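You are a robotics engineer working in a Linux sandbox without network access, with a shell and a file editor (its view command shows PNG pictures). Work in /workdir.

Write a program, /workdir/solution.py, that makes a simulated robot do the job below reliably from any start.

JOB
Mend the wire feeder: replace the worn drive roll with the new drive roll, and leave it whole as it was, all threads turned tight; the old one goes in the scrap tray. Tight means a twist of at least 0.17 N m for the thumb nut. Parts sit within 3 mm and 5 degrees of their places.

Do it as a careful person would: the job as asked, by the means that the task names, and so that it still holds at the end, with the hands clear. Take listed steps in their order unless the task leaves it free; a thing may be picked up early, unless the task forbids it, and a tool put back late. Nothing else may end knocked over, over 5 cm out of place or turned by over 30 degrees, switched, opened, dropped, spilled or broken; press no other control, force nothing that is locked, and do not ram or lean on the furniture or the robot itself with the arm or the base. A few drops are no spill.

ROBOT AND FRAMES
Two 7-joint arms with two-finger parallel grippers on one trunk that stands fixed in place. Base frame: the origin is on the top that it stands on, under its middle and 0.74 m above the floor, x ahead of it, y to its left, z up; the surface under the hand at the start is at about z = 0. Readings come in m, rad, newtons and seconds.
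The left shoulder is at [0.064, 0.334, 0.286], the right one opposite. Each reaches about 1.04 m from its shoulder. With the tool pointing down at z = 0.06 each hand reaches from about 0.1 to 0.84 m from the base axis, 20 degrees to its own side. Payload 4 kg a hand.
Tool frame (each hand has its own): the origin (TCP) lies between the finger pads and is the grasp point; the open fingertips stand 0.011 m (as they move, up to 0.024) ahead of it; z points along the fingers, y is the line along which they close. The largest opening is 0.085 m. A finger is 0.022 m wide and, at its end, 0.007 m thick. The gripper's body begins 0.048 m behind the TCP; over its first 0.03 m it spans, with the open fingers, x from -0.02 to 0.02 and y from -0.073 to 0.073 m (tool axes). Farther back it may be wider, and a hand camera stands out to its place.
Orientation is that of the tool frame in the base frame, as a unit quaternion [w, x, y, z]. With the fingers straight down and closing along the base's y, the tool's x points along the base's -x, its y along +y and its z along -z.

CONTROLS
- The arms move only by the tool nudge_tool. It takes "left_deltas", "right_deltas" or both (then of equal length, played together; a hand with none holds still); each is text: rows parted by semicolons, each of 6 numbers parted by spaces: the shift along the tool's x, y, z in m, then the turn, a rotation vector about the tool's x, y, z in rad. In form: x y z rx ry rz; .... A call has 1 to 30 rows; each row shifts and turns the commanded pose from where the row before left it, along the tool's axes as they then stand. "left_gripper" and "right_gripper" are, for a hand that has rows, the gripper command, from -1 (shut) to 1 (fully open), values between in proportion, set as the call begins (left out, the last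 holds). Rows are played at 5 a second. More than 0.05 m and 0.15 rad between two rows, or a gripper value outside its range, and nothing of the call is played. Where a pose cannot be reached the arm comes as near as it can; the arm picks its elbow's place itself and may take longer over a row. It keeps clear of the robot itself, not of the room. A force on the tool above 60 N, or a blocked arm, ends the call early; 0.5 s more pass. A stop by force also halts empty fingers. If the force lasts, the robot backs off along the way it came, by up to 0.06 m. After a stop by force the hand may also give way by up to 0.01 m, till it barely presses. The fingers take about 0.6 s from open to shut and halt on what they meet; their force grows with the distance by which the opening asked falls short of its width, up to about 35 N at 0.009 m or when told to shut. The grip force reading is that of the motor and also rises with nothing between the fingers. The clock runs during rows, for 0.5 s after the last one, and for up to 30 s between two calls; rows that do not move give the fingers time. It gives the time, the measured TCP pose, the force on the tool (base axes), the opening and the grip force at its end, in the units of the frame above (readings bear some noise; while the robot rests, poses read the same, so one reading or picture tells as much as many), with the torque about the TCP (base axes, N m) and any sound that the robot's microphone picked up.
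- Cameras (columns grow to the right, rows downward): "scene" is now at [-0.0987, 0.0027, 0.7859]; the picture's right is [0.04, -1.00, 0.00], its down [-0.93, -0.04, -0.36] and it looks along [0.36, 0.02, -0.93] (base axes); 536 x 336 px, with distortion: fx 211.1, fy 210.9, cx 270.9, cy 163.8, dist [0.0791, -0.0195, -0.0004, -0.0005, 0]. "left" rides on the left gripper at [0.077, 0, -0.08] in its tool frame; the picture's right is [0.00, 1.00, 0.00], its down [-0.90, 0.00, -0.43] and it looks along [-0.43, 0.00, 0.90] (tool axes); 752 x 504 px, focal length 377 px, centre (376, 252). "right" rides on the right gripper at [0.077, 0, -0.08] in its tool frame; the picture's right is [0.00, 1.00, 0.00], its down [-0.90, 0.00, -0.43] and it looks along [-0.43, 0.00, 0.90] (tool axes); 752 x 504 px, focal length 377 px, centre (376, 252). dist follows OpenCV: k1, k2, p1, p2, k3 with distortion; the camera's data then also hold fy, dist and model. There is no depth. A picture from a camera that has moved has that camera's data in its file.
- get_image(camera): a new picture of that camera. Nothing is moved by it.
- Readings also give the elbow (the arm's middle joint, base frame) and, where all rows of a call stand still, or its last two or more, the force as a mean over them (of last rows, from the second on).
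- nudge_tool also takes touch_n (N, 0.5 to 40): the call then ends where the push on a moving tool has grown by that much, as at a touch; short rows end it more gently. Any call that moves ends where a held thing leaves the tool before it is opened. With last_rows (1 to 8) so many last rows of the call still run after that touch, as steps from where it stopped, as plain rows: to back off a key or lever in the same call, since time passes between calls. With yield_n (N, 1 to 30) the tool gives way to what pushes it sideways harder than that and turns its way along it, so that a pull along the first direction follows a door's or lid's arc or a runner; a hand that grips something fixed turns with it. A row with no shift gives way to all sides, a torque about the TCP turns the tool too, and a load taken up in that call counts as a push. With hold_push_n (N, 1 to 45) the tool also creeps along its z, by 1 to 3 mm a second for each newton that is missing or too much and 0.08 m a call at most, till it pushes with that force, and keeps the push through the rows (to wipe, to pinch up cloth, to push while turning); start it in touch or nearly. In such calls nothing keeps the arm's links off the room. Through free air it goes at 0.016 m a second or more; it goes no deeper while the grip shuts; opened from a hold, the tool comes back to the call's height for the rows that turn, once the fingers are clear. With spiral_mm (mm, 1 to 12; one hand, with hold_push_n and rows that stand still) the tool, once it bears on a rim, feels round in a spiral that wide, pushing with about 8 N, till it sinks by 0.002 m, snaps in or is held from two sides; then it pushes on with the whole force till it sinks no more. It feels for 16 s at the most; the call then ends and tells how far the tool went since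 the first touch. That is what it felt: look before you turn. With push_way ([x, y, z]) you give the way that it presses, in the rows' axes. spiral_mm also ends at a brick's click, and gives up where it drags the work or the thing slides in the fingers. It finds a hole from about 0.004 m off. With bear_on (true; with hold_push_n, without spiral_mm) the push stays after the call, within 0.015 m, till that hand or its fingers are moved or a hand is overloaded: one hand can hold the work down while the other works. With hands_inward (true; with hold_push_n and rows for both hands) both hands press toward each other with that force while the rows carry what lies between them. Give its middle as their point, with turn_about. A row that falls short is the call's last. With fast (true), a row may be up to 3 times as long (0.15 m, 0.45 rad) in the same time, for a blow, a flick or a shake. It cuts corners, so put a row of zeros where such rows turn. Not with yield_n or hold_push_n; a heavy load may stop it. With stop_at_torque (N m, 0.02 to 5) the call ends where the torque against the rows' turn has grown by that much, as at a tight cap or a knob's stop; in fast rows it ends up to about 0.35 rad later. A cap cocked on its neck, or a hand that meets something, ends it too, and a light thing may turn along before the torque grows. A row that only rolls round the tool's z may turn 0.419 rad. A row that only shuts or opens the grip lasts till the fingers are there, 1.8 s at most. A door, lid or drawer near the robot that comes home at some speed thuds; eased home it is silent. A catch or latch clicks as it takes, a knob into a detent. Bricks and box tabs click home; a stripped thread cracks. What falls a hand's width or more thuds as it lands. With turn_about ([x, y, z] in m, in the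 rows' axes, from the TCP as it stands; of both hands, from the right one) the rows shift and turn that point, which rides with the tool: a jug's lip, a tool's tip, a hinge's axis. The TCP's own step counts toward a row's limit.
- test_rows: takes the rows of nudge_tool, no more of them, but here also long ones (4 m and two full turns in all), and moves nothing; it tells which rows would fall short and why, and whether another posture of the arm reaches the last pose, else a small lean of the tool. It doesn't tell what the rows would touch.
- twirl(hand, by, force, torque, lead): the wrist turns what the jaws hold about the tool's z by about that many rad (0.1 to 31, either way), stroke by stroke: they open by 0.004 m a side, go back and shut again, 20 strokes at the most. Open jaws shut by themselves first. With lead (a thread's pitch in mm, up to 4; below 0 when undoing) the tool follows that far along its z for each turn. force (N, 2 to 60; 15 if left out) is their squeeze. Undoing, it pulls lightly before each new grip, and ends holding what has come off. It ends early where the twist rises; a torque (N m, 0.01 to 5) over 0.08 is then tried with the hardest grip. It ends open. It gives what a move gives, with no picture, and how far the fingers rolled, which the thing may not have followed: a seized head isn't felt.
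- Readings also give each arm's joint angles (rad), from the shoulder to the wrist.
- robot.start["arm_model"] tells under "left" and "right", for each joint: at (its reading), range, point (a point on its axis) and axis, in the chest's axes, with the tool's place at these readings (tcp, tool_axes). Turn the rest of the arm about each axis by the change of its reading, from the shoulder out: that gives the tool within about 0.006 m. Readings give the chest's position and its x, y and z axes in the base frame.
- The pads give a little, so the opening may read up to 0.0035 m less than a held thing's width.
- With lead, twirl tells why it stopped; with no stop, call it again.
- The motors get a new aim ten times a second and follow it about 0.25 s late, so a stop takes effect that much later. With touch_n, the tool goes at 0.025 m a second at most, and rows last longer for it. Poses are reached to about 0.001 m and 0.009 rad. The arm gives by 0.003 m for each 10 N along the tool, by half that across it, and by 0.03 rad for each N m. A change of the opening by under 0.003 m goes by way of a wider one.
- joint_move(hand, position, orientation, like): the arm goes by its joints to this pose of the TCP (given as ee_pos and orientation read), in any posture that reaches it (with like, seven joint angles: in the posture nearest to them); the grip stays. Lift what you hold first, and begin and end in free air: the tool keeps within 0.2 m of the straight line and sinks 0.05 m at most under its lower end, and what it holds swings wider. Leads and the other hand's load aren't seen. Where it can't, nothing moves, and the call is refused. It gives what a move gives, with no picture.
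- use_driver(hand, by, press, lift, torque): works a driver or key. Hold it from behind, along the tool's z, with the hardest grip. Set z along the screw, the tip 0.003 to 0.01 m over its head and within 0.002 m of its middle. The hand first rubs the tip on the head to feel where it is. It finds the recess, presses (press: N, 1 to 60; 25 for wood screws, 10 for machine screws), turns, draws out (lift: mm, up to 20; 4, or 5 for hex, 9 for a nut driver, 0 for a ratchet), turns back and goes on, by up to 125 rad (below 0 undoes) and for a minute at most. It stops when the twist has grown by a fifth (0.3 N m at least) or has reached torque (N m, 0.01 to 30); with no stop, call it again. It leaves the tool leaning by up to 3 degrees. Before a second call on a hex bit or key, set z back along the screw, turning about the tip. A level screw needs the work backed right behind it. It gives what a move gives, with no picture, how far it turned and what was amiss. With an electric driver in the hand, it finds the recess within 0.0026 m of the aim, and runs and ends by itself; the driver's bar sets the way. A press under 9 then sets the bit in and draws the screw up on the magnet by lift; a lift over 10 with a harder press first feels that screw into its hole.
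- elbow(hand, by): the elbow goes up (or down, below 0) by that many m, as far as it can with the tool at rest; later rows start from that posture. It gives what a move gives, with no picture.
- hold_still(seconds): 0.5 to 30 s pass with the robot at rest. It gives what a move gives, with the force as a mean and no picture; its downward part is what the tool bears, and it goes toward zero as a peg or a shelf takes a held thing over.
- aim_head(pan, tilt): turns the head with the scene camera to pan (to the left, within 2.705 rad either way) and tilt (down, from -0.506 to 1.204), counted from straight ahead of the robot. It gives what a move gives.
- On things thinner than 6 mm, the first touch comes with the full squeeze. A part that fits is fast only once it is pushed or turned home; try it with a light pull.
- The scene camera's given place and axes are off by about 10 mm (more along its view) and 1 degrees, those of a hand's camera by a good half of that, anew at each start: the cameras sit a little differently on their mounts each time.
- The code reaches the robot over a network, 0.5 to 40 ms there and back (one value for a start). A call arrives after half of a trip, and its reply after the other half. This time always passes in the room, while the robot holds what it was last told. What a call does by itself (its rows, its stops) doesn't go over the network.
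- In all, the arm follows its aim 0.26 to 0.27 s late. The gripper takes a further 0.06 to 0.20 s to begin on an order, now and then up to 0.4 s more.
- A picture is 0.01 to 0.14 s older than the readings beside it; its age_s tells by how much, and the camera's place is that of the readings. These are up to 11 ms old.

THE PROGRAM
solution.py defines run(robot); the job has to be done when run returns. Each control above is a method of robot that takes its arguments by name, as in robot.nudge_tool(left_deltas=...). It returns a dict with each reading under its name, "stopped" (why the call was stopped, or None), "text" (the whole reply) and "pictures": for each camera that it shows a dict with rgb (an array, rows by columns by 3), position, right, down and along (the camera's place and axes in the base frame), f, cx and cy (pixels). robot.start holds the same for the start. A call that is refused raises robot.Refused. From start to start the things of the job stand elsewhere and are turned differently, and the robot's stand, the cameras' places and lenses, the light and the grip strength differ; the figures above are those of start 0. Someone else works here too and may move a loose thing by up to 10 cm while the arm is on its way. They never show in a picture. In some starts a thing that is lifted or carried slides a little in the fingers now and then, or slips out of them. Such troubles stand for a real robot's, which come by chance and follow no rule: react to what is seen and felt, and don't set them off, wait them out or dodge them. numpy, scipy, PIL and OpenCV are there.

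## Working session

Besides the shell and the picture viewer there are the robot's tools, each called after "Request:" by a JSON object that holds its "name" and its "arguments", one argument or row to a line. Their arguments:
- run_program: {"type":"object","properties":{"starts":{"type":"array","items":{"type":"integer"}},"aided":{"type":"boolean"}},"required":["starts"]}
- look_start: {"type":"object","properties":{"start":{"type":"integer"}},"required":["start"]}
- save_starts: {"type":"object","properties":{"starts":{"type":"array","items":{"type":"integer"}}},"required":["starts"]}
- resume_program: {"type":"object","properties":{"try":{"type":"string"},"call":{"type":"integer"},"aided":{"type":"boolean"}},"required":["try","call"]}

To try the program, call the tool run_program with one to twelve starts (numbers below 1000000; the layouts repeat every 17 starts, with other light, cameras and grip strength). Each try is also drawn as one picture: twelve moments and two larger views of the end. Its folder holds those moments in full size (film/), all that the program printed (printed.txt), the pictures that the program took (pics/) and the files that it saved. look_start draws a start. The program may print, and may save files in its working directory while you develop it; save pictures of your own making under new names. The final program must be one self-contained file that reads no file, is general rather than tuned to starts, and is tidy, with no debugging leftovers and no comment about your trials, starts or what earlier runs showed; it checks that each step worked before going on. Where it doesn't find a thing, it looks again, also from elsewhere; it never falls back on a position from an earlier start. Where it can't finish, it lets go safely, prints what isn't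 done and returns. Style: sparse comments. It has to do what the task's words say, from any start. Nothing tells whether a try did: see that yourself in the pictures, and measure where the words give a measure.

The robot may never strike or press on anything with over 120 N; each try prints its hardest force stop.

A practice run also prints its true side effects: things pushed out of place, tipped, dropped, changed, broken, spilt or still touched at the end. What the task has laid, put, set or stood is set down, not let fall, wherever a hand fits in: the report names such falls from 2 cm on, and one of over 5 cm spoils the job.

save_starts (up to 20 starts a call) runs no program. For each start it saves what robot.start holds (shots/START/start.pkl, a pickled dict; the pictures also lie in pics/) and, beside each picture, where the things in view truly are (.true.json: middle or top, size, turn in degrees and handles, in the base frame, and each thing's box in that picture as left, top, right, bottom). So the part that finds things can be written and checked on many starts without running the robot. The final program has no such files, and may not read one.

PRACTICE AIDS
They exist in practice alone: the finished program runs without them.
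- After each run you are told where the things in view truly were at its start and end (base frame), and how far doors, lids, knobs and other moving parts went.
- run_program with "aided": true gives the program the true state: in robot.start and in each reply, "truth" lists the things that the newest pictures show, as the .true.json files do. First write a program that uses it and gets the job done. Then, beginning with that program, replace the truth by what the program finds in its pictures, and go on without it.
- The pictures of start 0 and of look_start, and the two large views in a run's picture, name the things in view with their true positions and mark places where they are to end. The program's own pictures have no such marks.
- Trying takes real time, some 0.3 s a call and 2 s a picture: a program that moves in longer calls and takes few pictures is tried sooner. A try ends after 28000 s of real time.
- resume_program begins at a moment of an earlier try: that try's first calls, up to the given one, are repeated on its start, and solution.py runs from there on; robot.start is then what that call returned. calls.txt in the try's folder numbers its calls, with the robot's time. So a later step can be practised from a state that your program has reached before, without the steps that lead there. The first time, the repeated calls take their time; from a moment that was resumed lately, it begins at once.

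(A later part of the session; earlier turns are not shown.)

```bash
cd /workdir && cat src/h_job.py src/z_debug.py
```

```text
# ---------------------------------------------------------------- the job

STROKE = 2.1
PITCH = 1 * MM
THREAD = 6 * MM
TIGHT, WELL_TIGHT = 0.2, 0.3


class Mender(Handler):
    """Takes the feeder apart and puts it together again."""

    def survey(self):
        """Find the things from the head, choose the working hand and measure the feeder."""
        bench = self.bench
        for scene in self.scene_views():
            bench.feeder, merit = spot_feeder(scene)
            if merit > 0.7:
                break
        else:
            raise Stuck("the feeder was not found")
        self.lay_out(scene)
        bench.arms.sort(key=self.awkwardness)
        self.rest_idle_arm()
        rough = bench.feeder
        self.measure_feeder()
        shift = frame((bench.feeder - rough)[:3, 3])
        self.scene_mount[:] = inverse(scene.given) @ shift @ scene.given
        self.lay_out(scene)
        bench.note(scene)
        self.hints = self.specks(scene)[:5]

    def lay_out(self, scene):
        bench = self.bench
        bench.wall = spot_wall(scene, bench.feeder)
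        bench.tray, bench.leaflet = (pose if merit > 0.65 else None for pose, merit in
                                     (spot_tray(scene), spot_leaflet(scene, bench.feeder)))
        for part in bench.parts[:-1]:
            part.put(bench.seat(part))

    def awkwardness(self, arm):
        return max(abs(norm((nut.pose[:3, 3] - arm.shoulder)[:2]) - 0.43) for nut in self.bench.nuts)

    def rest_idle_arm(self):
        working, idle = self.bench.arms
        self.bench.arms.reverse()
        options = []
        twist = np.clip(idle.posture(idle.aim)[5], -2, 2)
        for bearing, radius in product(np.arange(-2.25, 2.3, 0.15), (0.2, 0.28, 0.36)):
            pose = idle.pose_in((bearing, radius, 0.36, 0, 0, twist))
            to_wall = -apply(inverse(self.bench.wall), pose[:3, 3])[1]
            to_work = norm((apply(self.bench.feeder, np.outer((-0.3, 0, 0.26), X)) - pose[:3, 3])[:, :2], axis=1).min()
            outward = bearing * np.sign(idle.shoulder[1])
            options.append((0.3 * abs(outward - 1.7) + 8 * max(0.5 - to_work, 0) + 3 * (0.36 - radius)
                            if to_wall > 0.17 else np.inf, pose))
        moved = any(self.travel(pose) for pose, in cheapest(options))
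        self.bench.arms.reverse()
        if not moved:
            raise Stuck("the other arm cannot be moved out of the way")

    def measure_feeder(self):
        """Look at the feeder from several sides to place it and the hand's camera exactly."""
        bench, arm, views = self.bench, self.arm, []
        while len(views) < 3:
            views.append(self.look_at(apply(bench.feeder, Z * 0.05), 0.33, views))
            if views[-1] is None:
                break
            pose, merit = spot_feeder(views[-1])
            if merit > 0.8:
                shift = frame((pose - bench.feeder)[:3, 3])
                bench.leaflet = None if bench.leaflet is None else shift @ bench.leaflet
                self.place_feeder(pose)
                break
        fitted = [(part.shape, part.seat) for part in (*bench.nuts, bench.bridge)]
        views = []
        for height in (0.16, 0.2):
            first = np.sign(arm.posture(arm.aim)[5])
            for twist, along in ((2.0, 0), (0.7, -0.05), (-0.7, 0.05), (-2.0, 0)):
                pose = self.hanging(apply(bench.feeder, (along, 0, height)), first * twist)
                if arm.room(pose, self.hand(), self.obstacles()) > 8 * MM and self.travel(pose):
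                    views.append(self.look())
            if len(views) >= 3:
                mount, pose, agreement = calibrate(views, *rough_mount(views, bench.feeder), fitted)
                if agreement > 0.7:
                    arm.mount[:] = mount
                    self.place_feeder(pose)
                    return
        raise Stuck("the feeder could not be measured")

    def place_feeder(self, pose):
        self.bench.feeder = pose
        for part in self.bench.parts[:-1]:
            part.put(self.bench.seat(part))

    def hanging(self, point, twist):
        """The tool pointing down at a point, with the wrist rolled by so much from its middle."""
        x, y, _ = point - self.arm.shoulder
        return frame(point, pointing_down(np.arctan2(y, x) + twist))

    def stroke_range(self, nut, point):
        """The widest run of wrist rolls over a nut in which the hand meets nothing."""
        twists = np.linspace(-STROKE, STROKE, 29)
        points, solids = HAND_BODY, self.obstacles(nut)
        runs, _ = ndimage.label([self.arm.room(self.hanging(point, twist), points, solids) > 8 * MM
                                 for twist in twists])
        if not runs.any():
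            raise Stuck(f"there is no room to turn the {nut.name}")
        return twists[runs == 1 + np.bincount(runs)[1:].argmax()][[0, -1]]

    def rolling(self, point, twist):
        """Poses that roll the wrist to a twist while the tool goes to a point."""
        start, present = self.arm.aim[:3, 3], self.arm.posture(self.arm.aim)[5]
        count = max(np.ceil(abs(twist - present) / ROLL_STEP), np.ceil(norm(point - start) / (0.3 * MM)), 1)
        return [self.hanging(start + (point - start) * t, present + (twist - present) * t)
                for t in np.arange(1, count + 1) / count]

    def regrip(self, point, twist):
        """Let go of the nut, roll the wrist back and take hold again; returns the idle load."""
        arm = self.arm
        level = frame((*arm.aim[:2, 3], point[2]), arm.aim[:3, :3])
        arm.play([level], NUT.width + 9 * MM)
        arm.go(self.rolling(point, twist), 1.6 * MM)
        idle = arm.upward_force
        arm.grip(0)
        if not -4.5 * MM < arm.opening - NUT.width < 2.5 * MM:
            raise Slipped("the thumb nut is not between the fingers")
        return idle

    def unscrew(self, nut):
        """Turn the gripped nut loose, stroke by stroke, until a light pull takes it off."""
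        arm = self.arm
        point = np.r_[nut.pose[:2, 3], arm.pose[2, 3]]
        highest = point[2] + max(nut.seat[2, 3] + THREAD - nut.pose[2, 3], 0)
        first, last = self.stroke_range(nut, point)
        for _ in range(int(75 / (last - first + 0.1))):
            idle = self.regrip(point, first)
            risen = point + Z * PITCH * (last - first) / (2 * np.pi)
            pulled = self.hanging(risen + Z * 2 * MM, last)
            arm.play(self.rolling(risen, last) + [pulled] * 5)
            point[2] = min(risen[2], highest)
            if arm.upward_force > idle - 2 and self.lift():
                self.hold = frame(self.hold[:3, 3] * Z, pointing_down(0))
                return
        self.release()
        raise Stuck(f"the {nut.name} does not come loose")

    def screw_on(self, nut):
        """Run the gripped nut down its stud and tighten it; True once it is tight."""
        arm = self.arm
        point = arm.aim[:3, 3].copy()
        lowest = nut.seat[2, 3] + finger_length(NUT.width) - deepest_bite(NUT)
        last, first = self.stroke_range(nut, point)
        for _ in range(int(65 / (first - last + 0.1))):
            lead = PITCH * (arm.posture(arm.aim)[5] - last) / (2 * np.pi)
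            met = not arm.play(self.rolling(point - Z * lead, last), stop_at_torque=0.12)
            point = np.r_[self.bench.seat(nut)[:2, 3], lowest]
            if met or arm.reading("moment")[2] > 0.1:
                self.regrip(point, min(max(arm.posture(arm.aim)[5], last + 1.2), first))
                if self.tighten():
                    return True
            self.regrip(point, first)
        return False

    def tighten(self):
        """Turn the seated nut on in small steps; True once it has borne enough torque."""
        arm, torques = self.arm, []
        while len(torques) < 9:
            arm.play([arm.aim @ frame(axes=turn(Z * 0.1))])
            torques.append(arm.reading("moment")[2])
            if min(torques[-2:]) > TIGHT and len(torques) > 1 and torques[-1] > WELL_TIGHT:
                return True
        return sorted(torques)[-2] > TIGHT

    def take(self, part):
        """Grip a part and raise it; True if it is then held square."""
        self.grasp(part)
        if part.shape is NUT and self.bench.pin_under(part.pose):
            self.unscrew(part)
        elif not self.lift():
            self.lay_back()
            raise Slipped(f"the {part.name} is jammed")
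        return self.check_hold()

    def lay_back(self):
        """Lower the held part onto whatever is under it, and let go."""
        part = self.held
        self.arm.feel(raised(self.arm.aim, -self.arm.aim[2, 3]), 4, 4 * MM)
        self.release(HOVER)
        part.lost = True

    def persist(self, part, action):
        """Repeat an action on a part until it has worked, picking the part up after a slip."""
        for _ in range(10):
            try:
                if action(part):
                    return
            except Slipped as reason:
                print(f"Trying again: {reason}.")
                self.forget_held()
        raise Stuck(f"the {part.name} did not get to its place")

    def set_aside(self, part):
        if part.lost:
            self.find(part)
        if part.pose[2, 3] > 0.025 or apart(part.pose, self.bench.feeder) < 0.08:
            self.take(part)
            self.park()
        return part.pose[2, 3] < 0.025

    def scrap(self, part):
        self.find_tray()
        if not self.take(part):
            self.park()
            return False
        for _ in range(3):
            places = product((0, -0.025, 0.025), (0, -0.012, 0.012))
            spots = [(20 * np.hypot(x, y), apply(self.bench.tray, (x, y, TRAY_FLOOR))) for x, y in places]
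            if self.set_down(spots, self.tray_stayed):
                self.check_lying(part, TRAY_FLOOR)
                return self.bench.in_tray(part)
            self.find_tray()
        self.park()
        return False

    def tray_stayed(self):
        view, tray = self.look(), self.bench.tray
        inner = apply(tray, patch((-62, 62), (-47, 47), 28, (12, 10)))
        hiding = placed(self.held.shape.solids, self.arm.pose @ self.hold, 2 * MM)
        inner = inner[view.sees(inner, hiding + self.bench.arms[1].solids())]
        return len(inner) < 8 or (view.shows("mat", inner).mean() < 0.08
                                  and view.shows("orange", inner).mean() > 0.5)

    def insert(self, part):
        """Lower the held part over its pin; True if it went all the way down."""
        arm, shape, seat = self.arm, part.shape, self.bench.seat(part)
        if shape is NUT:
            seat = raised(seat, THREAD)
            start = self.stroke_range(part, seat[:3, 3] + Z * self.hold[2, 3])[1]
            yaws = [yaw_of(self.hanging(seat[:3, 3], start - back)) for back in (0, 0.5)]
        else:
            yaws = yaw_of(seat) + np.array([0, np.pi]) + np.pi / 2 * shape.is_round
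        rise = (0.076 if shape.is_round and shape is not NUT else 0.086) + shape.foot - seat[2, 3]

        def tool_at(yaw):
            axes = pointing_down(yaw)
            if not shape.is_round:
                axes = turn(swing(axes @ self.hold[:3, 2], Z)) @ axes
            return frame(seat[:3, 3] - axes @ self.hold[:3, 3], axes)

        for yaw, in cheapest([(arm.effort(tool_at(yaw)), yaw) for yaw in yaws]):
            if self.travel(raised(tool_at(yaw), rise + 0.02), [tool_at(yaw)]):
                break
        else:
            raise Stuck(f"the hand cannot bring the {part.name} to its place")
        slack = 1.4 * MM if shape is NUT else 2.5 * MM
        for _ in range(2):
            if not self.check_hold():
                return False
            home = tool_at(yaw)
            arm.line(raised(home, rise + 4 * MM), 1.2 * MM)
            for attempt in range(4):
                if attempt == 2:
                    arm.play([arm.aim] * 3, hold_push_n=8, spiral_mm=4)
                    arm.aim = arm.pose
                    home[:2, 3] = arm.aim[:2, 3]
                arm.feel(raised(home, -4 * MM), 5 + attempt)
                if arm.pose[2, 3] < home[2, 3] + slack:
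                    return True
            arm.feel(raised(arm.aim, home[2, 3] + rise + 0.02 - arm.aim[2, 3]), 12, 3 * MM)
        return False

    def is_seated(self, part, view):
        seat = self.bench.seat(part)
        pose, merit = fit_part(part.shape, [view], seat, (0.2 * MM, 0.2 * MM, 3 * MM, 0, 0, 0),
                               self.bench.solids(part))
        part.pose, part.lost = seat, merit < LIKELY or apart(pose, seat) > 2.5 * MM
        if part.lost:
            self.find(part)
        return apart(part.pose, seat) < 2.5 * MM and tilt_of(part.pose) < 0.05

    def fit(self, part):
        arm = self.arm
        if not (self.take(part) and self.insert(part)):
            self.park()
            return False
        fast = True
        if part.shape is NUT:
            arm.play([raised(arm.aim, -1.2 * MM)])
            fast = self.screw_on(part)
        self.release(HOVER + 0.01)
        return self.is_seated(part, self.look()) and fast

    def leave(self):
        """Put down what is held and take the hand away."""
        if self.held:
            try:
                self.lay_back()
            except Slipped:
                self.held = None
        if self.bench.wall is not None:
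            self.look_at(apply(self.bench.feeder, Z * 0.05), 0.3)

    def steps(self):
        bench, task = self.bench, partial(partial, self.persist)
        stack = [*bench.nuts, bench.bridge, bench.collar]
        return [("find the feeder", self.survey),
                ("find the new roll", partial(self.find, bench.new_roll)),
                *((f"take off the {part.name}", task(part, self.set_aside)) for part in stack),
                ("lay the worn roll in the scrap tray", task(bench.worn_roll, self.scrap)),
                *((f"fit the {part.name}", task(part, self.fit))
                  for part in (bench.new_roll, *stack[::-1]))]


def run(robot):
    mender = Mender(robot)
    steps = mender.steps()
    try:
        while steps:
            steps[0][1]()
            steps.pop(0)
        print("The feeder is mended.")
    except (Stuck, robot.Refused) as reason:
        print(f"Stopped: {reason}. Not done: {'; '.join(name for name, _ in steps)}.")
    try:
        mender.leave()
    except (Stuck, robot.Refused) as reason:
        print(f"The hand could not be taken away: {reason}.")


# debug hooks
import pickle, os, time
np.set_printoptions(suppress=True, precision=2, linewidth=250)
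LOG = open('calls.log', 'w'); STATE = dict(n=0, t=0.0, pic=0, depth=0)
_print, TRACE = print, open('trace.txt', 'w')
def print(*a, **k):
    if 'file' not in k and 'Mock' not in globals():
        if str(a[0])[0].isalpha(): _print(*a, **k)
        k.update(file=TRACE, flush=True)
    _print(*a, **k)
def brief(x):
    if isinstance(x, Part): return x.name
    if isinstance(x, Shape): return x.colour + '%.0f' % (x.width * 1e3)
    if isinstance(x, View): return 'v%d' % x.id
    if isinstance(x, np.ndarray) and x.shape == (4, 4): return '<%.1f %.1f %.1f y%.1f t%.1f>' % (*x[:3, 3] * 1e3, np.degrees(yaw_of(x)), np.degrees(tilt_of(x)))
    if isinstance(x, np.ndarray) and x.shape == (3,): return '(%.0f %.0f %.0f)' % tuple(x * 1e3)
    if isinstance(x, (float, np.floating)): return '%.3g' % x
    if isinstance(x, (tuple, list)): return '[' + ' '.join(map(brief, x)) + ']' if len(x) < 5 else '..'
    return str(x) if x is None or isinstance(x, (bool, np.bool_, int, np.ndarray)) and np.size(x) < 4 else ''
def traced(f, enter=False):
    def g(*a, **k):
        head = '  ' * STATE['depth'] + f.__name__ + ' ' + ' '.join(filter(None, map(brief, a)))
        if enter: print('%d %.0f %s' % (STATE['n'], STATE['t'], head), flush=True); STATE['depth'] += 1
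        try: r = f(*a, **k)
        except Stuck as e: print('%d %.0f %s !! %r' % (STATE['n'], STATE['t'], head, e)); raise
        finally: STATE['depth'] -= enter
        if r is not None or not enter: print('%d %.0f %s -> %s' % (STATE['n'], STATE['t'], head, brief(r)), brief(a[0].hold) if f.__name__ == 'check_hold' else '', flush=True)
        return r
    return g
for _n in 'find examine take park insert screw_on unscrew find_tray'.split(): setattr(Mender, _n, traced(getattr(Mender, _n), True))
for _n in 'look_at hover_over check_hold tighten is_seated tray_stayed'.split(): setattr(Mender, _n, traced(getattr(Mender, _n)))
Bench.clues = traced(Bench.clues)
fit_part, calibrate, spot_feeder, spot_tray, spot_leaflet = map(traced, (fit_part, calibrate, spot_feeder, spot_tray, spot_leaflet))
_vi = View.__init__
def _view(self, picture, *a):
    _vi(self, picture, *a); self.id = STATE['n']
View.__init__ = _view
class Spy:
    def __init__(s, r): s.r = r; s.start = r.start; s.Refused = r.Refused
    def __reduce__(s): return (dict, ())
    def __getattr__(s, name):
        def call(**k):
            STATE['n'] += 1; t0 = time.time()
            if STATE['t'] > 1600 and 'Mock' not in globals(): raise RuntimeError('dev time limit')
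            r = getattr(s.r, name)(**k); STATE['t'] = r.get('clock', STATE['t'])
            h = 'right' if 'right_deltas' in k or k.get('hand') == 'right' else 'left'
            o = ' '.join('%s=%s' % (a.replace(h + '_', ''), b.count(';') + 1 if 'deltas' in a else brief(b) or b) for a, b in k.items())
            if h + '_ee_pos' in r:
                o += ' p%s F%s M%s w%.1f q%s e%s %s' % (np.array(r[h + '_ee_pos']) * 1e3, r.get(h + '_mean force', r[h + '_wrist_force']), r[h + '_moment'][2], r[h + '_gripper_width'] * 1e3, np.round(r[h + '_joint angles'], 1), np.round(r[h + '_elbow'], 2), (r['stopped'] or '')[:75])
                o += ''.join(' | %s: %s' % (a, b) for a, b in r.items() if a == 'heard' or 'reach' in a)
            elif name == 'test_rows' and 'every row' not in r['text']: o += ' ' + r['text'][:300]
            print(STATE['n'], '%.1f' % STATE['t'], name[:5], ' '.join(o.split()), file=LOG, flush=True)
            return r
        return call
_persist = Mender.persist
def persist(self, part, action):
    print('==', STATE['n'], action.__name__, part.name, 'cpu %.0f' % time.process_time(), flush=True)
    if 'Mock' not in globals():
        b = self.bench
        pickle.dump(dict(n=STATE['n'], feeder=b.feeder, tray=b.tray, leaflet=b.leaflet, wall=b.wall, bare=b.bare, parts=[(p.pose, p.lost) for p in b.parts], scene_mount=self.scene_mount,
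                         arms=[{k: v for k, v in vars(a).items() if k != 'robot'} for a in b.arms], head=self.robot.start['head pan, tilt']), open('state_%04d.pkl' % STATE['n'], 'wb'))
    return _persist(self, part, action)
Mender.persist = persist
_run = run
def run(robot):
    t0 = time.time(); _run(Spy(robot)); print('real %.0f cpu %.0f sim %.0f' % (time.time() - t0, time.process_time(), STATE['t']))
```

```bash
cd /workdir && cat mock.py && cat rep.py lg.sh pk.py sub.py dev.py t_nut.py && ls runs && nproc
```

```text
from dev import *
import traceback
COL={'brass':(190,160,80),'red':(150,40,45),'orange':(170,85,35),'blue':(35,80,175),'rust':(92,70,60),None:(140,143,152)}
SH={'thumb nut':NUT,'bearing bridge':BRIDGE,'spacer collar':COLLAR,'new drive roll':NEW_ROLL,'worn drive roll':WORN_ROLL}
class P:
    def __init__(s,sh,pose,ang=0): s.sh,s.pose,s.ang=sh,pose,ang
class Mock:
    class Refused(Exception): pass
    def __init__(s,n,slip=0,seed=0,move=False):
        s.start=pickle.load(open(f'shots/{n}/start.pkl','rb'));s.rng=np.random.default_rng(seed+n*100);s.slip=slip;s.move=move
        T={t['name']:t for c in('left','right','scene') for t in json.load(open(f'shots/{n}/pics/000_{c}.true.json'))['things']}
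        f=lambda k,z=0:flat(*T[k]['centre'][:2],np.radians(T[k]['yaw']),z)
        s.F=F=f('bearing bridge');s.T=f('scrap tray');s.L=f('leaflet')@frame((0,-.0965,0))
        s.parts=[P(NUT,F@frame((x,0,.0876)),12*np.pi) for x in(.055,-.055)]+[P(BRIDGE,raised(F,.0715)),P(COLLAR,raised(F,.06)),P(WORN_ROLL,raised(F,.048)),P(NEW_ROLL,f('new drive roll',.006))]
        s.A={h:Arm(s,h) for h in('left','right')};s.cmd={h:a.pose for h,a in s.A.items()};s.w={h:.085 for h in s.A}
        s.mount=nudged(np.r_[s.rng.normal(0,.003,3),s.rng.normal(0,.006,3)]);s.held=None;s.t=0;s.calls=s.pics=0;s.fz=s.mz=0;s.minroom=1;s.notes=[]
    def solids(s): return [TABLE]+MAST+placed(FEEDER,s.F)+placed(TRAY,s.T)+placed(LEAFLET[:1],s.L)+placed(WALL,s.F@frame(Y*.46))+[a.solids()[0] for a in s.A.values()]
    def psol(s,but): return [x for p in s.parts if p is not but for x in placed(p.sh.solids,p.pose)]
    def rep(s,stopped=None):
        s.calls+=1;r={'stopped':stopped,'clock':s.t,'text':''}
        for h,a in s.A.items():
            c=s.cmd[h];r.update({h+'_ee_pos':c[:3,3].round(4),h+'_orientation':np.roll(Rotation.from_matrix(c[:3,:3]).as_quat(),1).round(3),h+'_gripper_width':s.w[h],h+'_elbow':a.bones(c)[0],h+'_joint angles':[0]*6+[-a.roll_sense*a.posture(c)[5]],h+'_mean force':[0,0,s.fz],h+'_wrist_force':[0,0,s.fz],h+'_moment':[0,0,s.mz],h+'_grip_force':0})
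        return r
    def hold_still(s,seconds): s.t+=seconds;return s.rep()
    def aim_head(s,pan,tilt): return s.rep()
    def elbow(s,hand,by): return s.rep()
    def test_rows(s,**k): s.calls+=1;return {'text':'every row is in reach'}
    def floor(s,p,pose):
        l=apply(inverse(s.F),pose[:3,3])
        if tilt_of(pose)<.1 and norm([abs(l[0])-.055*(p.sh is NUT),l[1]])<.002: return {NUT:.0936,BRIDGE:.0715,COLLAR:.06}.get(p.sh,.048)
    def drop(s,p,rand=False):
        z=s.floor(p,p.pose)
        if z is not None:
            l=apply(inverse(s.F),p.pose[:3,3]);p.pose=s.F@frame((.055*np.sign(l[0])*(p.sh is NUT),0,z-min(p.ang,12*np.pi)/2/np.pi*1e-3));return
        if rand:
            while 1:
                q=flat(*(p.pose[:2,3]+s.rng.normal(0,.05,2)),s.rng.uniform(0,7))@frame(axes=turn(X*s.rng.choice([0,np.pi/2,np.pi])))
                q[2,3]-=apply(q,p.sh.points)[:,2].min()
                if clearance(apply(q,p.sh.points),s.solids()[1:]+s.psol(p))>.006: break
            p.pose=q;return
        t=tilt_of(p.pose);a=p.pose[:3,2];lim=(.6,2.3) if p.sh is NUT else (1.1,2.04)
        new=Z if t<lim[0] else -Z if t>lim[1] else unit(a*(1,1,0))
        p.pose=frame(p.pose[:3,3],turn(swing(a,new))@p.pose[:3,:3])
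        p.pose[2,3]+=.004*(np.abs(apply(inverse(s.T),p.pose[:3,3])[:2])<(.07,.055)).all()-apply(p.pose,p.sh.points)[:,2].min()
    def nudge_tool(s,touch_n=None,stop_at_torque=None,**k):
        h='left' if 'left_deltas' in k else 'right';rows=np.array([r.split() for r in k[h+'_deltas'].split(';')],float)
        assert len(rows)<=30
        for r in rows: assert norm(r[:3])<=.05 and (norm(r[3:])<=.15 or norm(r[:3])<.001 and norm(r[3:5])<.01 and abs(r[5])<.419),r
        s.t+=.5;s.fz=0
        if h+'_gripper' in k:
            w=(k[h+'_gripper']+1)*.0425;s.t+=.4
            if s.held and w>s.w[h]: s.drop(s.held);s.held=None;s.mz=0
            if w<.002 and not s.held:
                for p in s.parts:
                    q=apply(inverse(s.cmd[h])@p.pose,p.sh.points);q=q[(abs(q[:,0])<.011)&(abs(q[:,2]-.005)<.019)&(abs(q[:,1])<s.w[h]/2)]
                    if len(q): s.held=p;s.hold=frame(-Y*(q[:,1].max()+q[:,1].min())/2)@inverse(s.cmd[h])@p.pose;w=np.ptp(q[:,1]);break
            s.w[h]=w
        p=s.held;sol=s.solids()+s.psol(p);hp=hand_points(s.w[h])
        for r in rows:
            n=int(norm(r[:3])/(.0005 if touch_n else .01))+1;s.t+=.2
            for c in between(s.cmd[h],s.cmd[h]@nudged(r),norm(r[:3])/n+1e-9):
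                room=clearance(apply(c,hp),sol,.02)
                if not touch_n and norm(r[:3])>.017: s.minroom=min(s.minroom,room)
                if p:
                    z=s.floor(p,c@s.hold)
                    if p.sh is NUT and z and (c@s.hold)[2,3]<z+.003 or p.ang>0:
                        p.ang=max(0,p.ang+turn_vector(s.cmd[h][:3,:3].T@c[:3,:3])[2]*(abs(r[5])>.03));s.mz=.75*max(p.ang-12*np.pi,0)
                    if p.ang>0:
                        if r[2]<-.001: s.fz=-5;room=-1 if touch_n else room
                    else: room=min(room,(c@s.hold)[2,3]-z+.002*(not touch_n) if z else clearance(apply(c@s.hold,p.sh.points),sol,.02)) if c[2,3]<=s.cmd[h][2,3] else room
                if room<0 and touch_n: return s.rep('touch')
                if room<-.0012: s.notes.append('HIT %.1f at %.0f'%(room*1e3,s.t))
                s.cmd[h]=c
                if p and not p.ang: p.pose=c@s.hold
                if stop_at_torque and s.mz>stop_at_torque: return s.rep('torque')
            if p and not p.ang and norm(r[:3])>.0025 and s.rng.random()<s.slip:
                s.held=None;s.w[h]=0;s.drop(p,True);s.notes.append('slip %s tilt %.1f'%(p.sh.colour+str(int(p.sh.width*1e3)),tilt_of(p.pose)));return s.rep('the held thing left the tool')
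        if s.move:
            for name,pose,pts in (('roll',s.parts[-1].pose,NEW_ROLL.points),('tray',s.T,np.vstack([x.surface(.01) for x in TRAY]))):
                if name not in s.notes and apart(s.cmd[h],pose)<.12:
                    sol=[x for x in s.solids()[1:]+s.psol(None) if x.colour!=('blue' if name=='roll' else 'orange')]
                    while 1:
                        q=frame(turn(Z*s.rng.uniform(0,7))[0]*s.rng.uniform(.03,.1))@pose
                        if clearance(apply(q,pts),sol)>.025: break
                    pose[:]=q;s.notes.append(name)
        return s.rep()
    def get_image(s,camera):
        s.pics+=1
        if camera=='scene': return {'pictures':s.start['pictures']}
        c=s.cmd[camera]@s.A[camera].camera;d=dict(s.start['pictures'][camera],position=c[:3,3],right=c[:3,0],down=c[:3,1],along=c[:3,2])
        t=c@s.mount;H,W=d['rgb'].shape[:2];f=d['f'];eye=t[:3,3]
        px=grid(np.arange(H),np.arange(W))[:,::-1];rays=(unit(np.c_[(px+.5-(d['cx'],d['cy']))/f,np.ones(len(px))])@t[:3,:3].T).reshape(H,W,3)
        zb=np.full((H,W),np.inf);im=np.zeros((H,W,3))+120
        items=[(x,None) for x in s.solids()]+[(x,'f') for x in placed(finger_solids(s.w[camera])[:4],s.cmd[camera])]+[(x,p) for p in s.parts for x in placed(p.sh.solids,p.pose)]
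        for i,(x,p) in enumerate(items):
            q=apply(inverse(t)@x.pose,grid(*[(-1,1)]*3)*x.half)
            if (q[:,2]<0).all(): continue
            if (q[:,2]>.01).all():
                q=q[:,:2]/q[:,2:]*f+(d['cx'],d['cy']);lo=q.min(0).astype(int).clip(0);hi=(q.max(0).astype(int)+2).clip(0);sl=np.s_[lo[1]:hi[1],lo[0]:hi[0]]
            else: sl=np.s_[:,:]
            dd=x.hit(eye,rays[sl]);m=dd<zb[sl]
            if not m.any(): continue
            zb[sl][m]=dd[m]
            if x is TABLE: im[sl][m]=(70,95,128);continue
            w=eye+rays[sl][m]*dd[m][:,None];top=abs(x.local(w)[:,2])>x.half[2]-1e-5
            col=np.array((30,30,33) if p=='f' else COL[x.colour])*(np.where(top,1,.7)*(1 if x.colour else .6+.13*(i%5)))[:,None]
            if isinstance(p,P):
                l=apply(inverse(p.pose),w);col[~p.sh.coloured(l)]=(150,152,162) if p.sh is NEW_ROLL else (70,72,78)
                if p.sh is NEW_ROLL: col[~top]*=.7
                for hx,r in p.sh.holes: col[np.hypot(l[:,0]-hx,l[:,1])<r]*=.3
            im[sl][m]=col
        d['rgb']=np.clip(cv2.GaussianBlur(im,(0,0),.7),0,255).astype(np.uint8);s.last=d['rgb']
        return {'pictures':{camera:d}}
    def verdict(s):
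        l=[apply(inverse(s.F),p.pose[:3,3]) for p in s.parts]
        return all(p.ang>12*np.pi+.3 for p in s.parts[:2]) and all(norm(l[i]-(0,0,z))<1e-3 for i,z in((2,.0715),(3,.06),(5,.048))) and (np.abs(apply(inverse(s.T),s.parts[4].pose[:3,3]))<(.05,.035,.011)).all()
if __name__=='__main__':
    kw=eval('dict(%s)'%sys.argv[1])
    import dev
    if kw.pop('v',0): dev.Mock=1;exec(open('src/z_debug.py').read(),vars(dev));run=dev.run
    for n in sys.argv[2:]:
        m=Mock(int(n),**kw);t=time.time()
        try: run(m)
        except Exception: traceback.print_exc()
        print(n,'OK' if m.verdict() else 'FAIL','sim %.0f cpu %.0f calls %d pics %d room %.0f'%(m.t,time.time()-t,m.calls,m.pics,m.minroom*1e3),m.notes[:8],flush=True)
import sys,re,glob
for R in sorted(sum((glob.glob('runs/'+a+'*') for a in sys.argv[1:]),[])):
    L=open((glob.glob(R+'/trace.txt')+[R+'/printed.txt'])[0]).read().splitlines();C=open(R+'/calls.log').read().splitlines();o=[]
    inex=0
    for l in L:
        t=' '.join(l.split())
        if ' examine ' in l: inex=not('->' in l or '!!' in l)
        if l.startswith('=='): o.append('\n  ['+' '.join(t.split()[1:4])+']')
        elif 'calibrate' in l: o.append('cal'+t[t.index('->')+2:])
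        elif re.search(r'!!|Stopped|mended|Error|could not|^real',l): o.append(t+';')
        elif re.search(r' find \w',l) or ' park' in l and '[' in o[-1] and 'fit' in o[-1]: o.append(t.split()[0]+' '+t.split()[2]+';')
        elif '-> False' in l: o.append(t.split()[0]+' '+t.split()[2]+' F'+t[t.index('-> False')+8:]+';')
        elif 'fit_part' in l and not inex and float(t.split()[-1][:-1])<.72: o.append('%s %s=%s'%(t.split()[0],t.split()[3],t.split()[-1][:-1]))
        elif 'hover_over' in l and 't180' not in l: o.append(t.split()[0]+' hold'+t[t.index('->')+2:])
        elif ' tighten ' in l:
            n=int(t.split()[0]);m=[]
            while 'deltas=1 p' in C[n-1]: m.insert(0,re.search(r' M(\S+)',C[n-1]).group(1));n-=1
            o.append('M '+' '.join(m))
    s=' '.join(o);s=re.sub(r'\n  \[[^]]*\] (?=\n)','',s)
    print(R[5:],s[:2500])
    for l in C:
        if 'spiral' in l or '|' in l or ('stopped' in l and not re.search('changed by as|torque grew|left the tool',l)): print('    ',re.sub(r' q\[.*e\[[^]]*\]','',l)[:220])
    print('    refused tests',sum('test_' in l and len(l)>40 for l in C),'elbows',sum('elbow' in l for l in C))
#!/bin/sh
# lg.sh run from to [t|c]
R=/workdir/runs/$1; T=$R/trace.txt; [ -f $T ] || T=$R/printed.txt
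( [ "$4" != t ] && awk -v a=$2 -v b=$3 '$1>=a && $1<=b' $R/calls.log | grep -v -e get_i -e 'test_ deltas=[0-9]*$' | sed 's/ q\[.*e\[[^]]*\]//; s/stopped in row \([0-9]*\) ([a-z ]*): the/STOP \1/; s/nudge deltas=/n/; s/ changed by.*//'
  [ "$4" != c ] && awk -v a=$2 -v b=$3 '$1+0>=a && $1+0<=b' $T | grep -v 'fit_part.*\[v[0-9]* v' ) | sort -s -n -k1,1 | tr -s ' ' | sed 's/ \.\.//g' | cut -c1-170
import sys,glob,re,os
from PIL import Image,ImageDraw
def picfile(run,n):
    ids=[int(l.split()[0]) for l in open(run+'/calls.log') if ' get_i ' in l]
    fs=sorted(f for f in glob.glob(run+'/pics/*.png') if not os.path.basename(f).startswith('000'))
    assert len(fs)==len(ids),(len(fs),len(ids))
    return fs[ids.index(n)]
if __name__=='__main__':
    cols,sc=int(sys.argv[1]),float(sys.argv[2]);ims=[]
    for a in sys.argv[3:]:
        if not a.isdigit(): run='runs/'+a;continue
        im=Image.open(picfile(run,int(a))).convert('RGB').resize((int(752*sc),int(504*sc)));ImageDraw.Draw(im).text((4,4),run[5:]+' '+a,fill=(0,255,0));ims.append(im)
    w,h=ims[0].size;M=Image.new('RGB',(w*cols,h*-(-len(ims)//cols)))
    for i,im in enumerate(ims): M.paste(im,(i%cols*w,i//cols*h))
    M.save('pics/m.png')
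def sub(path, old, new):
    path='/workdir/src/'+path if not path.startswith('/') else path
    s=open(path).read(); assert s.count(old)==1,(path,old,s.count(old)); open(path,'w').write(s.replace(old,new))
import pickle,json,time,sys,glob,os
exec(''.join(open(f).read() for f in sorted(glob.glob('/workdir/src/[a-y]_*.py'))))
np.set_printoptions(suppress=True,precision=2,linewidth=200)
from PIL import Image
def overlay(v,pts,sc=2,col=(0,255,0),im=None):
    if im is None: im=cv2.resize(np.clip(v.rgb,0,255).astype(np.uint8),None,fx=sc,fy=sc,interpolation=cv2.INTER_CUBIC)
    for p in (v.project(pts)+.5)*sc-.5:
        if abs(p).max()<5000: cv2.circle(im,(int(p[0]*16),int(p[1]*16)),10,col,-1,cv2.LINE_AA,4)
    return im
def wire(v,solids,sc=2,others=[]):
    p=np.vstack([s.edges(1.5*MM)[0] for s in solids]); return overlay(v,p[v.sees(p,solids+others)],sc)
def tool_of(s):
    h=s['hand'];q=s['state'][h+'_orientation']
    return frame(s['state'][h+'_ee_pos'],Rotation.from_quat(np.roll(q,-1)).as_matrix())
def view_of(s,mount=None):
    return View(s,mount,placed(finger_solids(s['state'][s['hand']+'_gripper_width']),tool_of(s)))
from pk import picfile
def run_state(run,n):
    f=[f for f in sorted(glob.glob(f'runs/{run}/state_*.pkl')) if int(f[-8:-4])<=n] or sorted(glob.glob(f'runs/{run}/state_*.pkl'))[:1]
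    return pickle.load(open(f[-1],'rb'))
def run_view(run,n):
    import re
    st=run_state(run,n);a=st['arms'][0];f=picfile('runs/'+run,n);d=json.load(open(f[:-4]+'.json'));d['rgb']=np.array(Image.open(f).convert('RGB'))
    w=[float(m.group(1)) for l in open(f'runs/{run}/calls.log') if int(l.split()[0])<n for m in [re.search(r' w(-?[\d.]+) ',l)] if m][-1]/1e3
    tool=camera_pose(d)@inverse(a['camera']);v=View(d,a['mount'],placed(finger_solids(w),tool));v.tool=tool;return v
def run_bench(run,n):
    st=run_state(run,n);arms=[]
    for d in st['arms']:
        a=Arm.__new__(Arm);vars(a).update(d);arms.append(a)
    b=Bench(arms);b.feeder,b.tray,b.leaflet,b.wall,b.bare=(st[k] for k in('feeder','tray','leaflet','wall','bare'))
    for p,(pose,lost) in zip(b.parts,st['parts']): p.pose,p.lost=pose,lost
    return b
def masks_im(v):
    im=np.clip(v.rgb*.5,0,255).astype(np.uint8)
    for k,c in dict(glare=(255,255,255),rust=(120,60,160),orange=(255,128,0),brass=(255,255,0),red=(255,0,0),blue=(0,80,255)).items(): im[v.masks[k]]=c
    return im
class Fake:
    class Refused(Exception): pass
    def test_rows(s,**k): return {'text':'every row is in reach'}
def run_mender(run,n):
    M=Mender.__new__(Mender);M.bench=run_bench(run,n);M.held=M.hold=None;M.hints=[];M.robot=Fake()
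    for a in M.bench.arms: a.robot=M.robot;a.raise_elbow=lambda:None;a.go=lambda *x,**k:None
    return M
from dev import *
import re
for R in sorted(sum((glob.glob('runs/'+a+'*') for a in sys.argv[1:]),[])):
    L=open((glob.glob(R+'/trace.txt')+[R+'/printed.txt'])[0]).read().splitlines();C=open(R+'/calls.log').read().splitlines()
    if not glob.glob(R+'/state*'): continue
    F=run_state(R[5:],9999)['feeder']
    for l in L:
        if 'check_hold' in l: h=l
        if re.search(r'screw_on \w+ thumb nut$',l):
            n=int(l.split()[0]);s=apply(F,(.055 if 'first' in l else -.055,0,.0876))*1e3;hz=[float(x) for x in h[h.index('<')+1:].split()[:3]];o=''
            for c in C[int(h.split()[0]):n+8]:
                if 'gripper' in c: break
                p=np.array(re.search(r'p\[([^]]*)\]',c).group(1).split(),float)-s-(0,0,hz[2]);f=eval(re.search(r'F(\[[^]]*\])',c).group(1))
                k='T' if 'touch' in c else 'S' if 'spiral' in c else 'R' if 'torque' in c else 'm'
                if k=='m' and 'T' not in o: o=''
                o+=' %s(%.1f %.1f %.1f|%.0f %.0f)'%(k,*p,np.hypot(*f[:2]),f[2])
            print(R[-2:],hz[:2],o)
002_start0
003_start0
004_start0
005_start0
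006_start0
007_start0
007_start15
009_start0
010_start17
011_start17
012_start17
013_start17
014_start18
014_start19
014_start20
015_start20
015_start21
015_start22
015_start23
015_start24
015_start25
015_start26
015_start27
2
```

```bash
cd /workdir && python3 rep.py 015 | cut -c1-220
```

```text
015_start20 cal [<4.2 0.9 -1.2 y-0.4 t0.8> <331.7 162.1 0.0 y-135.0 t0.0> 0.845] 21 find; 
  [27 set_aside first] 75 brass25=0.605 75 brass25=0.662 75 check_hold F <-3.3 -0.1 16.6 y-0.0 t166.9>; 75 take F; 
  [81 set_aside second] 131 329 park !! Slipped('a part slipped out of the fingers'); 131 find; 
  [204 fit collar] 212 brass22=0.717 
  [239 fit second] 241 hold [<0.0 0.0 15.3 y-90.0 t90.0> 0.0247 0.0387] 248 check_hold F <-0.1 0.8 14.4 y-40.6 t101.9>; 248 take F; 257 brass25=0.644 257 find; 274 check_hold F <-0.7 -0.3 21.5 y69.7 t179.3>; 274 take F; 
  [351 fit first] 373 792 screw_on first thumb nut !! Slipped('the thumb nut is not between the fingers'); 373 find; 394 828 hover_over first thumb nut !! Stuck('the hand cannot get at the first thumb nut'); 394 828 take
     235 518.4 nudge deltas=3 hold_push_n=8 spiral_mm=4 p[330.6 162.4 91.1] F[-0.88, 0.36, 6.16] M0.03 w25.8 stopped in row 3 (left hand): it sank and bears again, or is held from two
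     297 625.9 nudge deltas=3 hold_push_n=8 spiral_mm=4 p[370.8 201.1 108.9] F[-1.13, -0.07, 7.18] M-0.01 w24.4 stopped in row 3 (left hand): it sank and bears again, or is held from two
    refused tests 0 elbows 1
015_start21 cal [<-0.8 -0.3 2.1 y-0.6 t0.2> <333.0 162.4 0.0 y-134.9 t0.0> 0.847] 20 find; 
  [229 fit second] M 0.16 0.23 0.29 0.34 
  [293 fit first] M 0.17 0.25 0.34 The feeder is mended.; real 811 cpu 55 sim 796;
    refused tests 0 elbows 0
015_start22 cal [<0.7 -2.2 -9.1 y-0.8 t0.3> <260.9 -92.7 0.0 y-45.0 t0.0> 0.887] 20 find; 
  [190 scrap worn] 208 rust40=0.613 208 find; 
  [266 fit second] M 0.14 0.18 0.34 0.41 
  [328 fit first] M 0.2 0.28 0.32 The feeder is mended.; real 857 cpu 51 sim 835;
    refused tests 0 elbows 3
015_start23 cal [<-0.3 -0.8 14.3 y-0.4 t0.7> <331.8 162.7 0.0 y-134.8 t0.0> 0.845] 21 find; 
  [81 set_aside second] 82 200 hover_over second thumb nut !! Stuck('the hand cannot get at the second thumb nut'); 82 200 take second thumb nut !! Stuck('the hand cannot get at the second thumb nut'); Stopped: the hand 
    refused tests 0 elbows 2
015_start24 cal [<3.6 -6.7 -9.7 y0.1 t0.2> <226.3 -199.0 0.0 y-45.1 t0.0> 0.873] 19 find; 
  [205 fit collar] 222 brass22=0.711 
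  [222 fit bridge] 231 red26=0.324 231 red26=0.317 231 check_hold F <0.7 0.0 20.2 y-0.0 t179.8>; 231 take F; 237 red26=0.578 237 find; 243 512 hover_over bridge !! Stuck('the hand cannot get at the bridge'); 243 512 take
    refused tests 0 elbows 3
015_start25 cal [<-1.3 -8.3 6.9 y-0.0 t0.0> <261.0 -91.8 0.0 y-45.0 t0.0> 0.791] 22 find; 
  [32 set_aside first] 92 217 park !! Slipped('a part slipped out of the fingers'); 92 find; 
  [98 set_aside second] 149 brass25=0.707 149 check_hold F <-4.0 -0.5 16.2 y-0.0 t177.3>; 149 take F; 
  [183 scrap worn] 202 rust40=0.669 202 find; 
  [211 fit new] 213 hold [<5.0 0.0 21.0 y0.0 t135.0> 0.04 0.054] 214 blue40=0 214 find; 222 hold [<5.0 0.0 21.0 y0.0 t135.0> 0.04 0.054] 223 blue40=0 223 find; 231 hold [<5.0 0.0 21.0 y0.0 t135.0> 0.04 0.054] 232 blue40=
  [311 fit collar] 319 check_hold F <-2.7 0.7 21.4 y-109.7 t177.3>; 319 take F; 
  [357 fit second] M 0.24 0.2 0.37 0.32 
  [418 fit first] M 0.14 0.32 0.35 The feeder is mended.; real 1158 cpu 243 sim 1108;
     92 216.6 nudge deltas=19 p[ 148.4 -168.3 116.9] F[-0.2, 0.8, -3.5] M0.01 w0.0 stopped in row 14 (left hand): the held thing left the tool; the commanded | heard: thud
    refused tests 0 elbows 10
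015_start26 cal [<-2.9 0.7 0.3 y-0.3 t0.2> <220.5 -150.4 0.0 y-89.9 t0.0> 0.857] 19 find; 
  [186 fit new] 188 hold [<0.0 0.0 21.0 y-30.9 t165.0> 0.04 0.054] 194 check_hold F <0.4 0.2 20.4 y-30.8 t164.9>; 194 take F; 
  [217 fit collar] 228 check_hold F <-3.0 0.7 20.8 y-30.0 t177.2>; 228 insert F; 
  [274 fit second] M 0.16 0.18 0.28 0.36 
  [335 fit first] M 0.16 0.19 0.22 0.4 The feeder is mended.; real 878 cpu 53 sim 878;
     270 574.5 nudge deltas=3 hold_push_n=8 spiral_mm=4 p[ 219.4 -149.9 91.6] F[1.34, 0.34, 6.2] M0.03 w26.0 stopped in row 3 (left hand): it sank and bears again, or is held from two
    refused tests 0 elbows 1
015_start27 cal [<-0.5 5.7 -0.4 y0.9 t0.5> <261.0 -162.7 0.0 y-45.1 t0.0> 0.857] 19 find; 
  [46 set_aside first] 104 brass25=0.565 104 find; 
  [110 set_aside second] 162 brass25=0.692 
  [230 fit collar] 233 brass22=0 233 find; 242 hold [<5.0 0.0 22.3 y42.8 t155.0> 0.022 0.036] 248 check_hold F <4.2 -0.3 22.5 y42.6 t155.3>; 248 take F; 270 brass22=0.698 
  [288 fit second] M 0.18 0.23 0.28 0.4 
  [351 fit first] M 0.17 0.26 0.3 0.4 The feeder is mended.; real 905 cpu 85 sim 902;
    refused tests 0 elbows 1
```

View /workdir/start0/pics/000_scene.png

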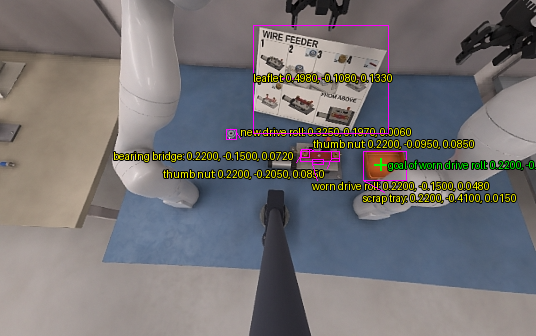

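```bash
cd /workdir && ls pics | head -50; ls runs/002_start0/pics | head -30; python3 t_nut.py 014 015 | cut -c1-260
```

```text
a.png
b.png
leaf0.png
m.png
m1.png
m2.png
map.png
000_left.json
000_left.png
000_right.json
000_right.png
000_scene.json
000_scene.png
002_right.json
002_right.png
005_right.json
005_right.png
007_right.json
007_right.png
009_right.json
009_right.png
013_right.json
013_right.png
016_right.json
016_right.png
020_right.json
020_right.png
022_right.json
022_right.png
024_right.json
024_right.png
027_right.json
027_right.png
029_right.json
029_right.png
031_right.json
031_right.png
18 [-0.1, -0.4]  m(0.5 -0.8 14.0|0 -1) T(-0.4 -1.0 4.2|2 0) m(-0.4 -1.0 4.2|2 3) R(0.7 -1.1 3.6|1 0)
18 [-0.9, -0.6]  m(1.6 0.1 12.5|0 -1) T(0.9 -0.7 5.0|1 -0) m(0.9 -0.7 5.0|4 2) R(-1.0 -1.2 4.3|5 2)
19 [-0.6, -0.6]  m(0.8 -1.1 13.5|0 -1) T(0.6 -0.7 5.8|1 -1) m(0.6 -0.7 5.8|2 3) R(1.0 -0.6 5.5|4 1)
19 [-0.3, 0.0]  m(-0.3 -0.3 13.5|0 -1) T(0.5 -0.7 6.7|3 -0) m(0.5 -0.7 6.7|4 1) R(0.3 -0.6 6.2|4 0)
20 [-0.5, -0.4]  m(1.1 0.2 13.8|0 -0) T(2.8 0.7 8.2|1 0) T(2.5 0.7 8.2|1 1) S(0.3 0.1 5.3|1 7) T(0.3 0.1 5.3|1 0) m(0.3 0.1 5.3|2 3) R(1.0 0.9 4.6|2 3)
20 [-1.2, -0.0]  m(0.6 0.0 12.9|0 -0) T(1.5 1.0 7.3|3 -0) m(2.7 0.6 7.9|2 5) R(3.8 0.4 8.6|1 3)
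21 [-0.1, 0.8]  m(-0.5 0.0 14.0|0 -1) T(-0.5 0.6 6.9|1 -0) m(-0.6 0.6 6.9|2 2) R(-0.7 -0.1 6.3|1 0)
21 [0.6, 0.8]  m(-0.9 -0.4 13.2|0 -1) T(-1.4 -0.6 5.7|0 -0) m(-1.4 -0.6 5.7|2 4) R(0.0 0.4 5.0|5 4)
22 [0.6, 0.5]  m(-1.6 0.6 13.9|0 -1) T(-0.1 0.3 7.2|1 1) m(-0.1 0.3 7.2|1 3) R(1.3 0.5 6.6|4 2)
22 [-0.1, 0.2]  m(-0.1 0.8 12.9|0 -1) T(0.1 0.4 6.5|0 -0) m(0.2 0.4 6.5|0 2) R(1.4 0.7 5.9|2 2)
25 [-0.4, -0.2]  m(0.4 -0.2 13.5|0 -1) T(0.3 -0.3 5.6|1 0) m(0.3 -0.3 5.6|3 3) R(1.1 -0.0 5.0|3 0)
25 [0.4, -0.4]  m(0.1 -0.3 14.0|0 -1) T(-0.3 -0.6 5.6|0 0) m(-0.3 -0.6 5.6|1 2) R(1.8 -0.1 5.0|4 2)
26 [0.0, 0.6]  m(-0.5 0.3 13.3|0 -1) T(-0.5 0.4 6.0|0 -1) m(-0.6 0.4 6.0|3 3) R(-0.3 0.6 5.2|2 0)
26 [-0.0, 0.6]  m(-0.6 0.1 13.5|0 -1) T(-0.3 0.4 6.2|0 -0) m(-0.3 0.4 6.2|0 2) R(-1.1 0.6 5.6|3 3)
27 [-0.7, -0.3]  m(0.6 -0.8 13.2|0 -1) T(0.6 -0.2 6.4|1 -1) m(0.5 -0.2 5.2|1 -1) R(1.1 -0.3 4.7|1 -2)
27 [0.0, -0.1]  m(0.2 -0.1 13.5|0 -1) T(0.4 -0.2 6.7|0 -0) m(0.4 -0.1 6.7|2 1) R(1.0 -0.1 5.7|4 1)
```

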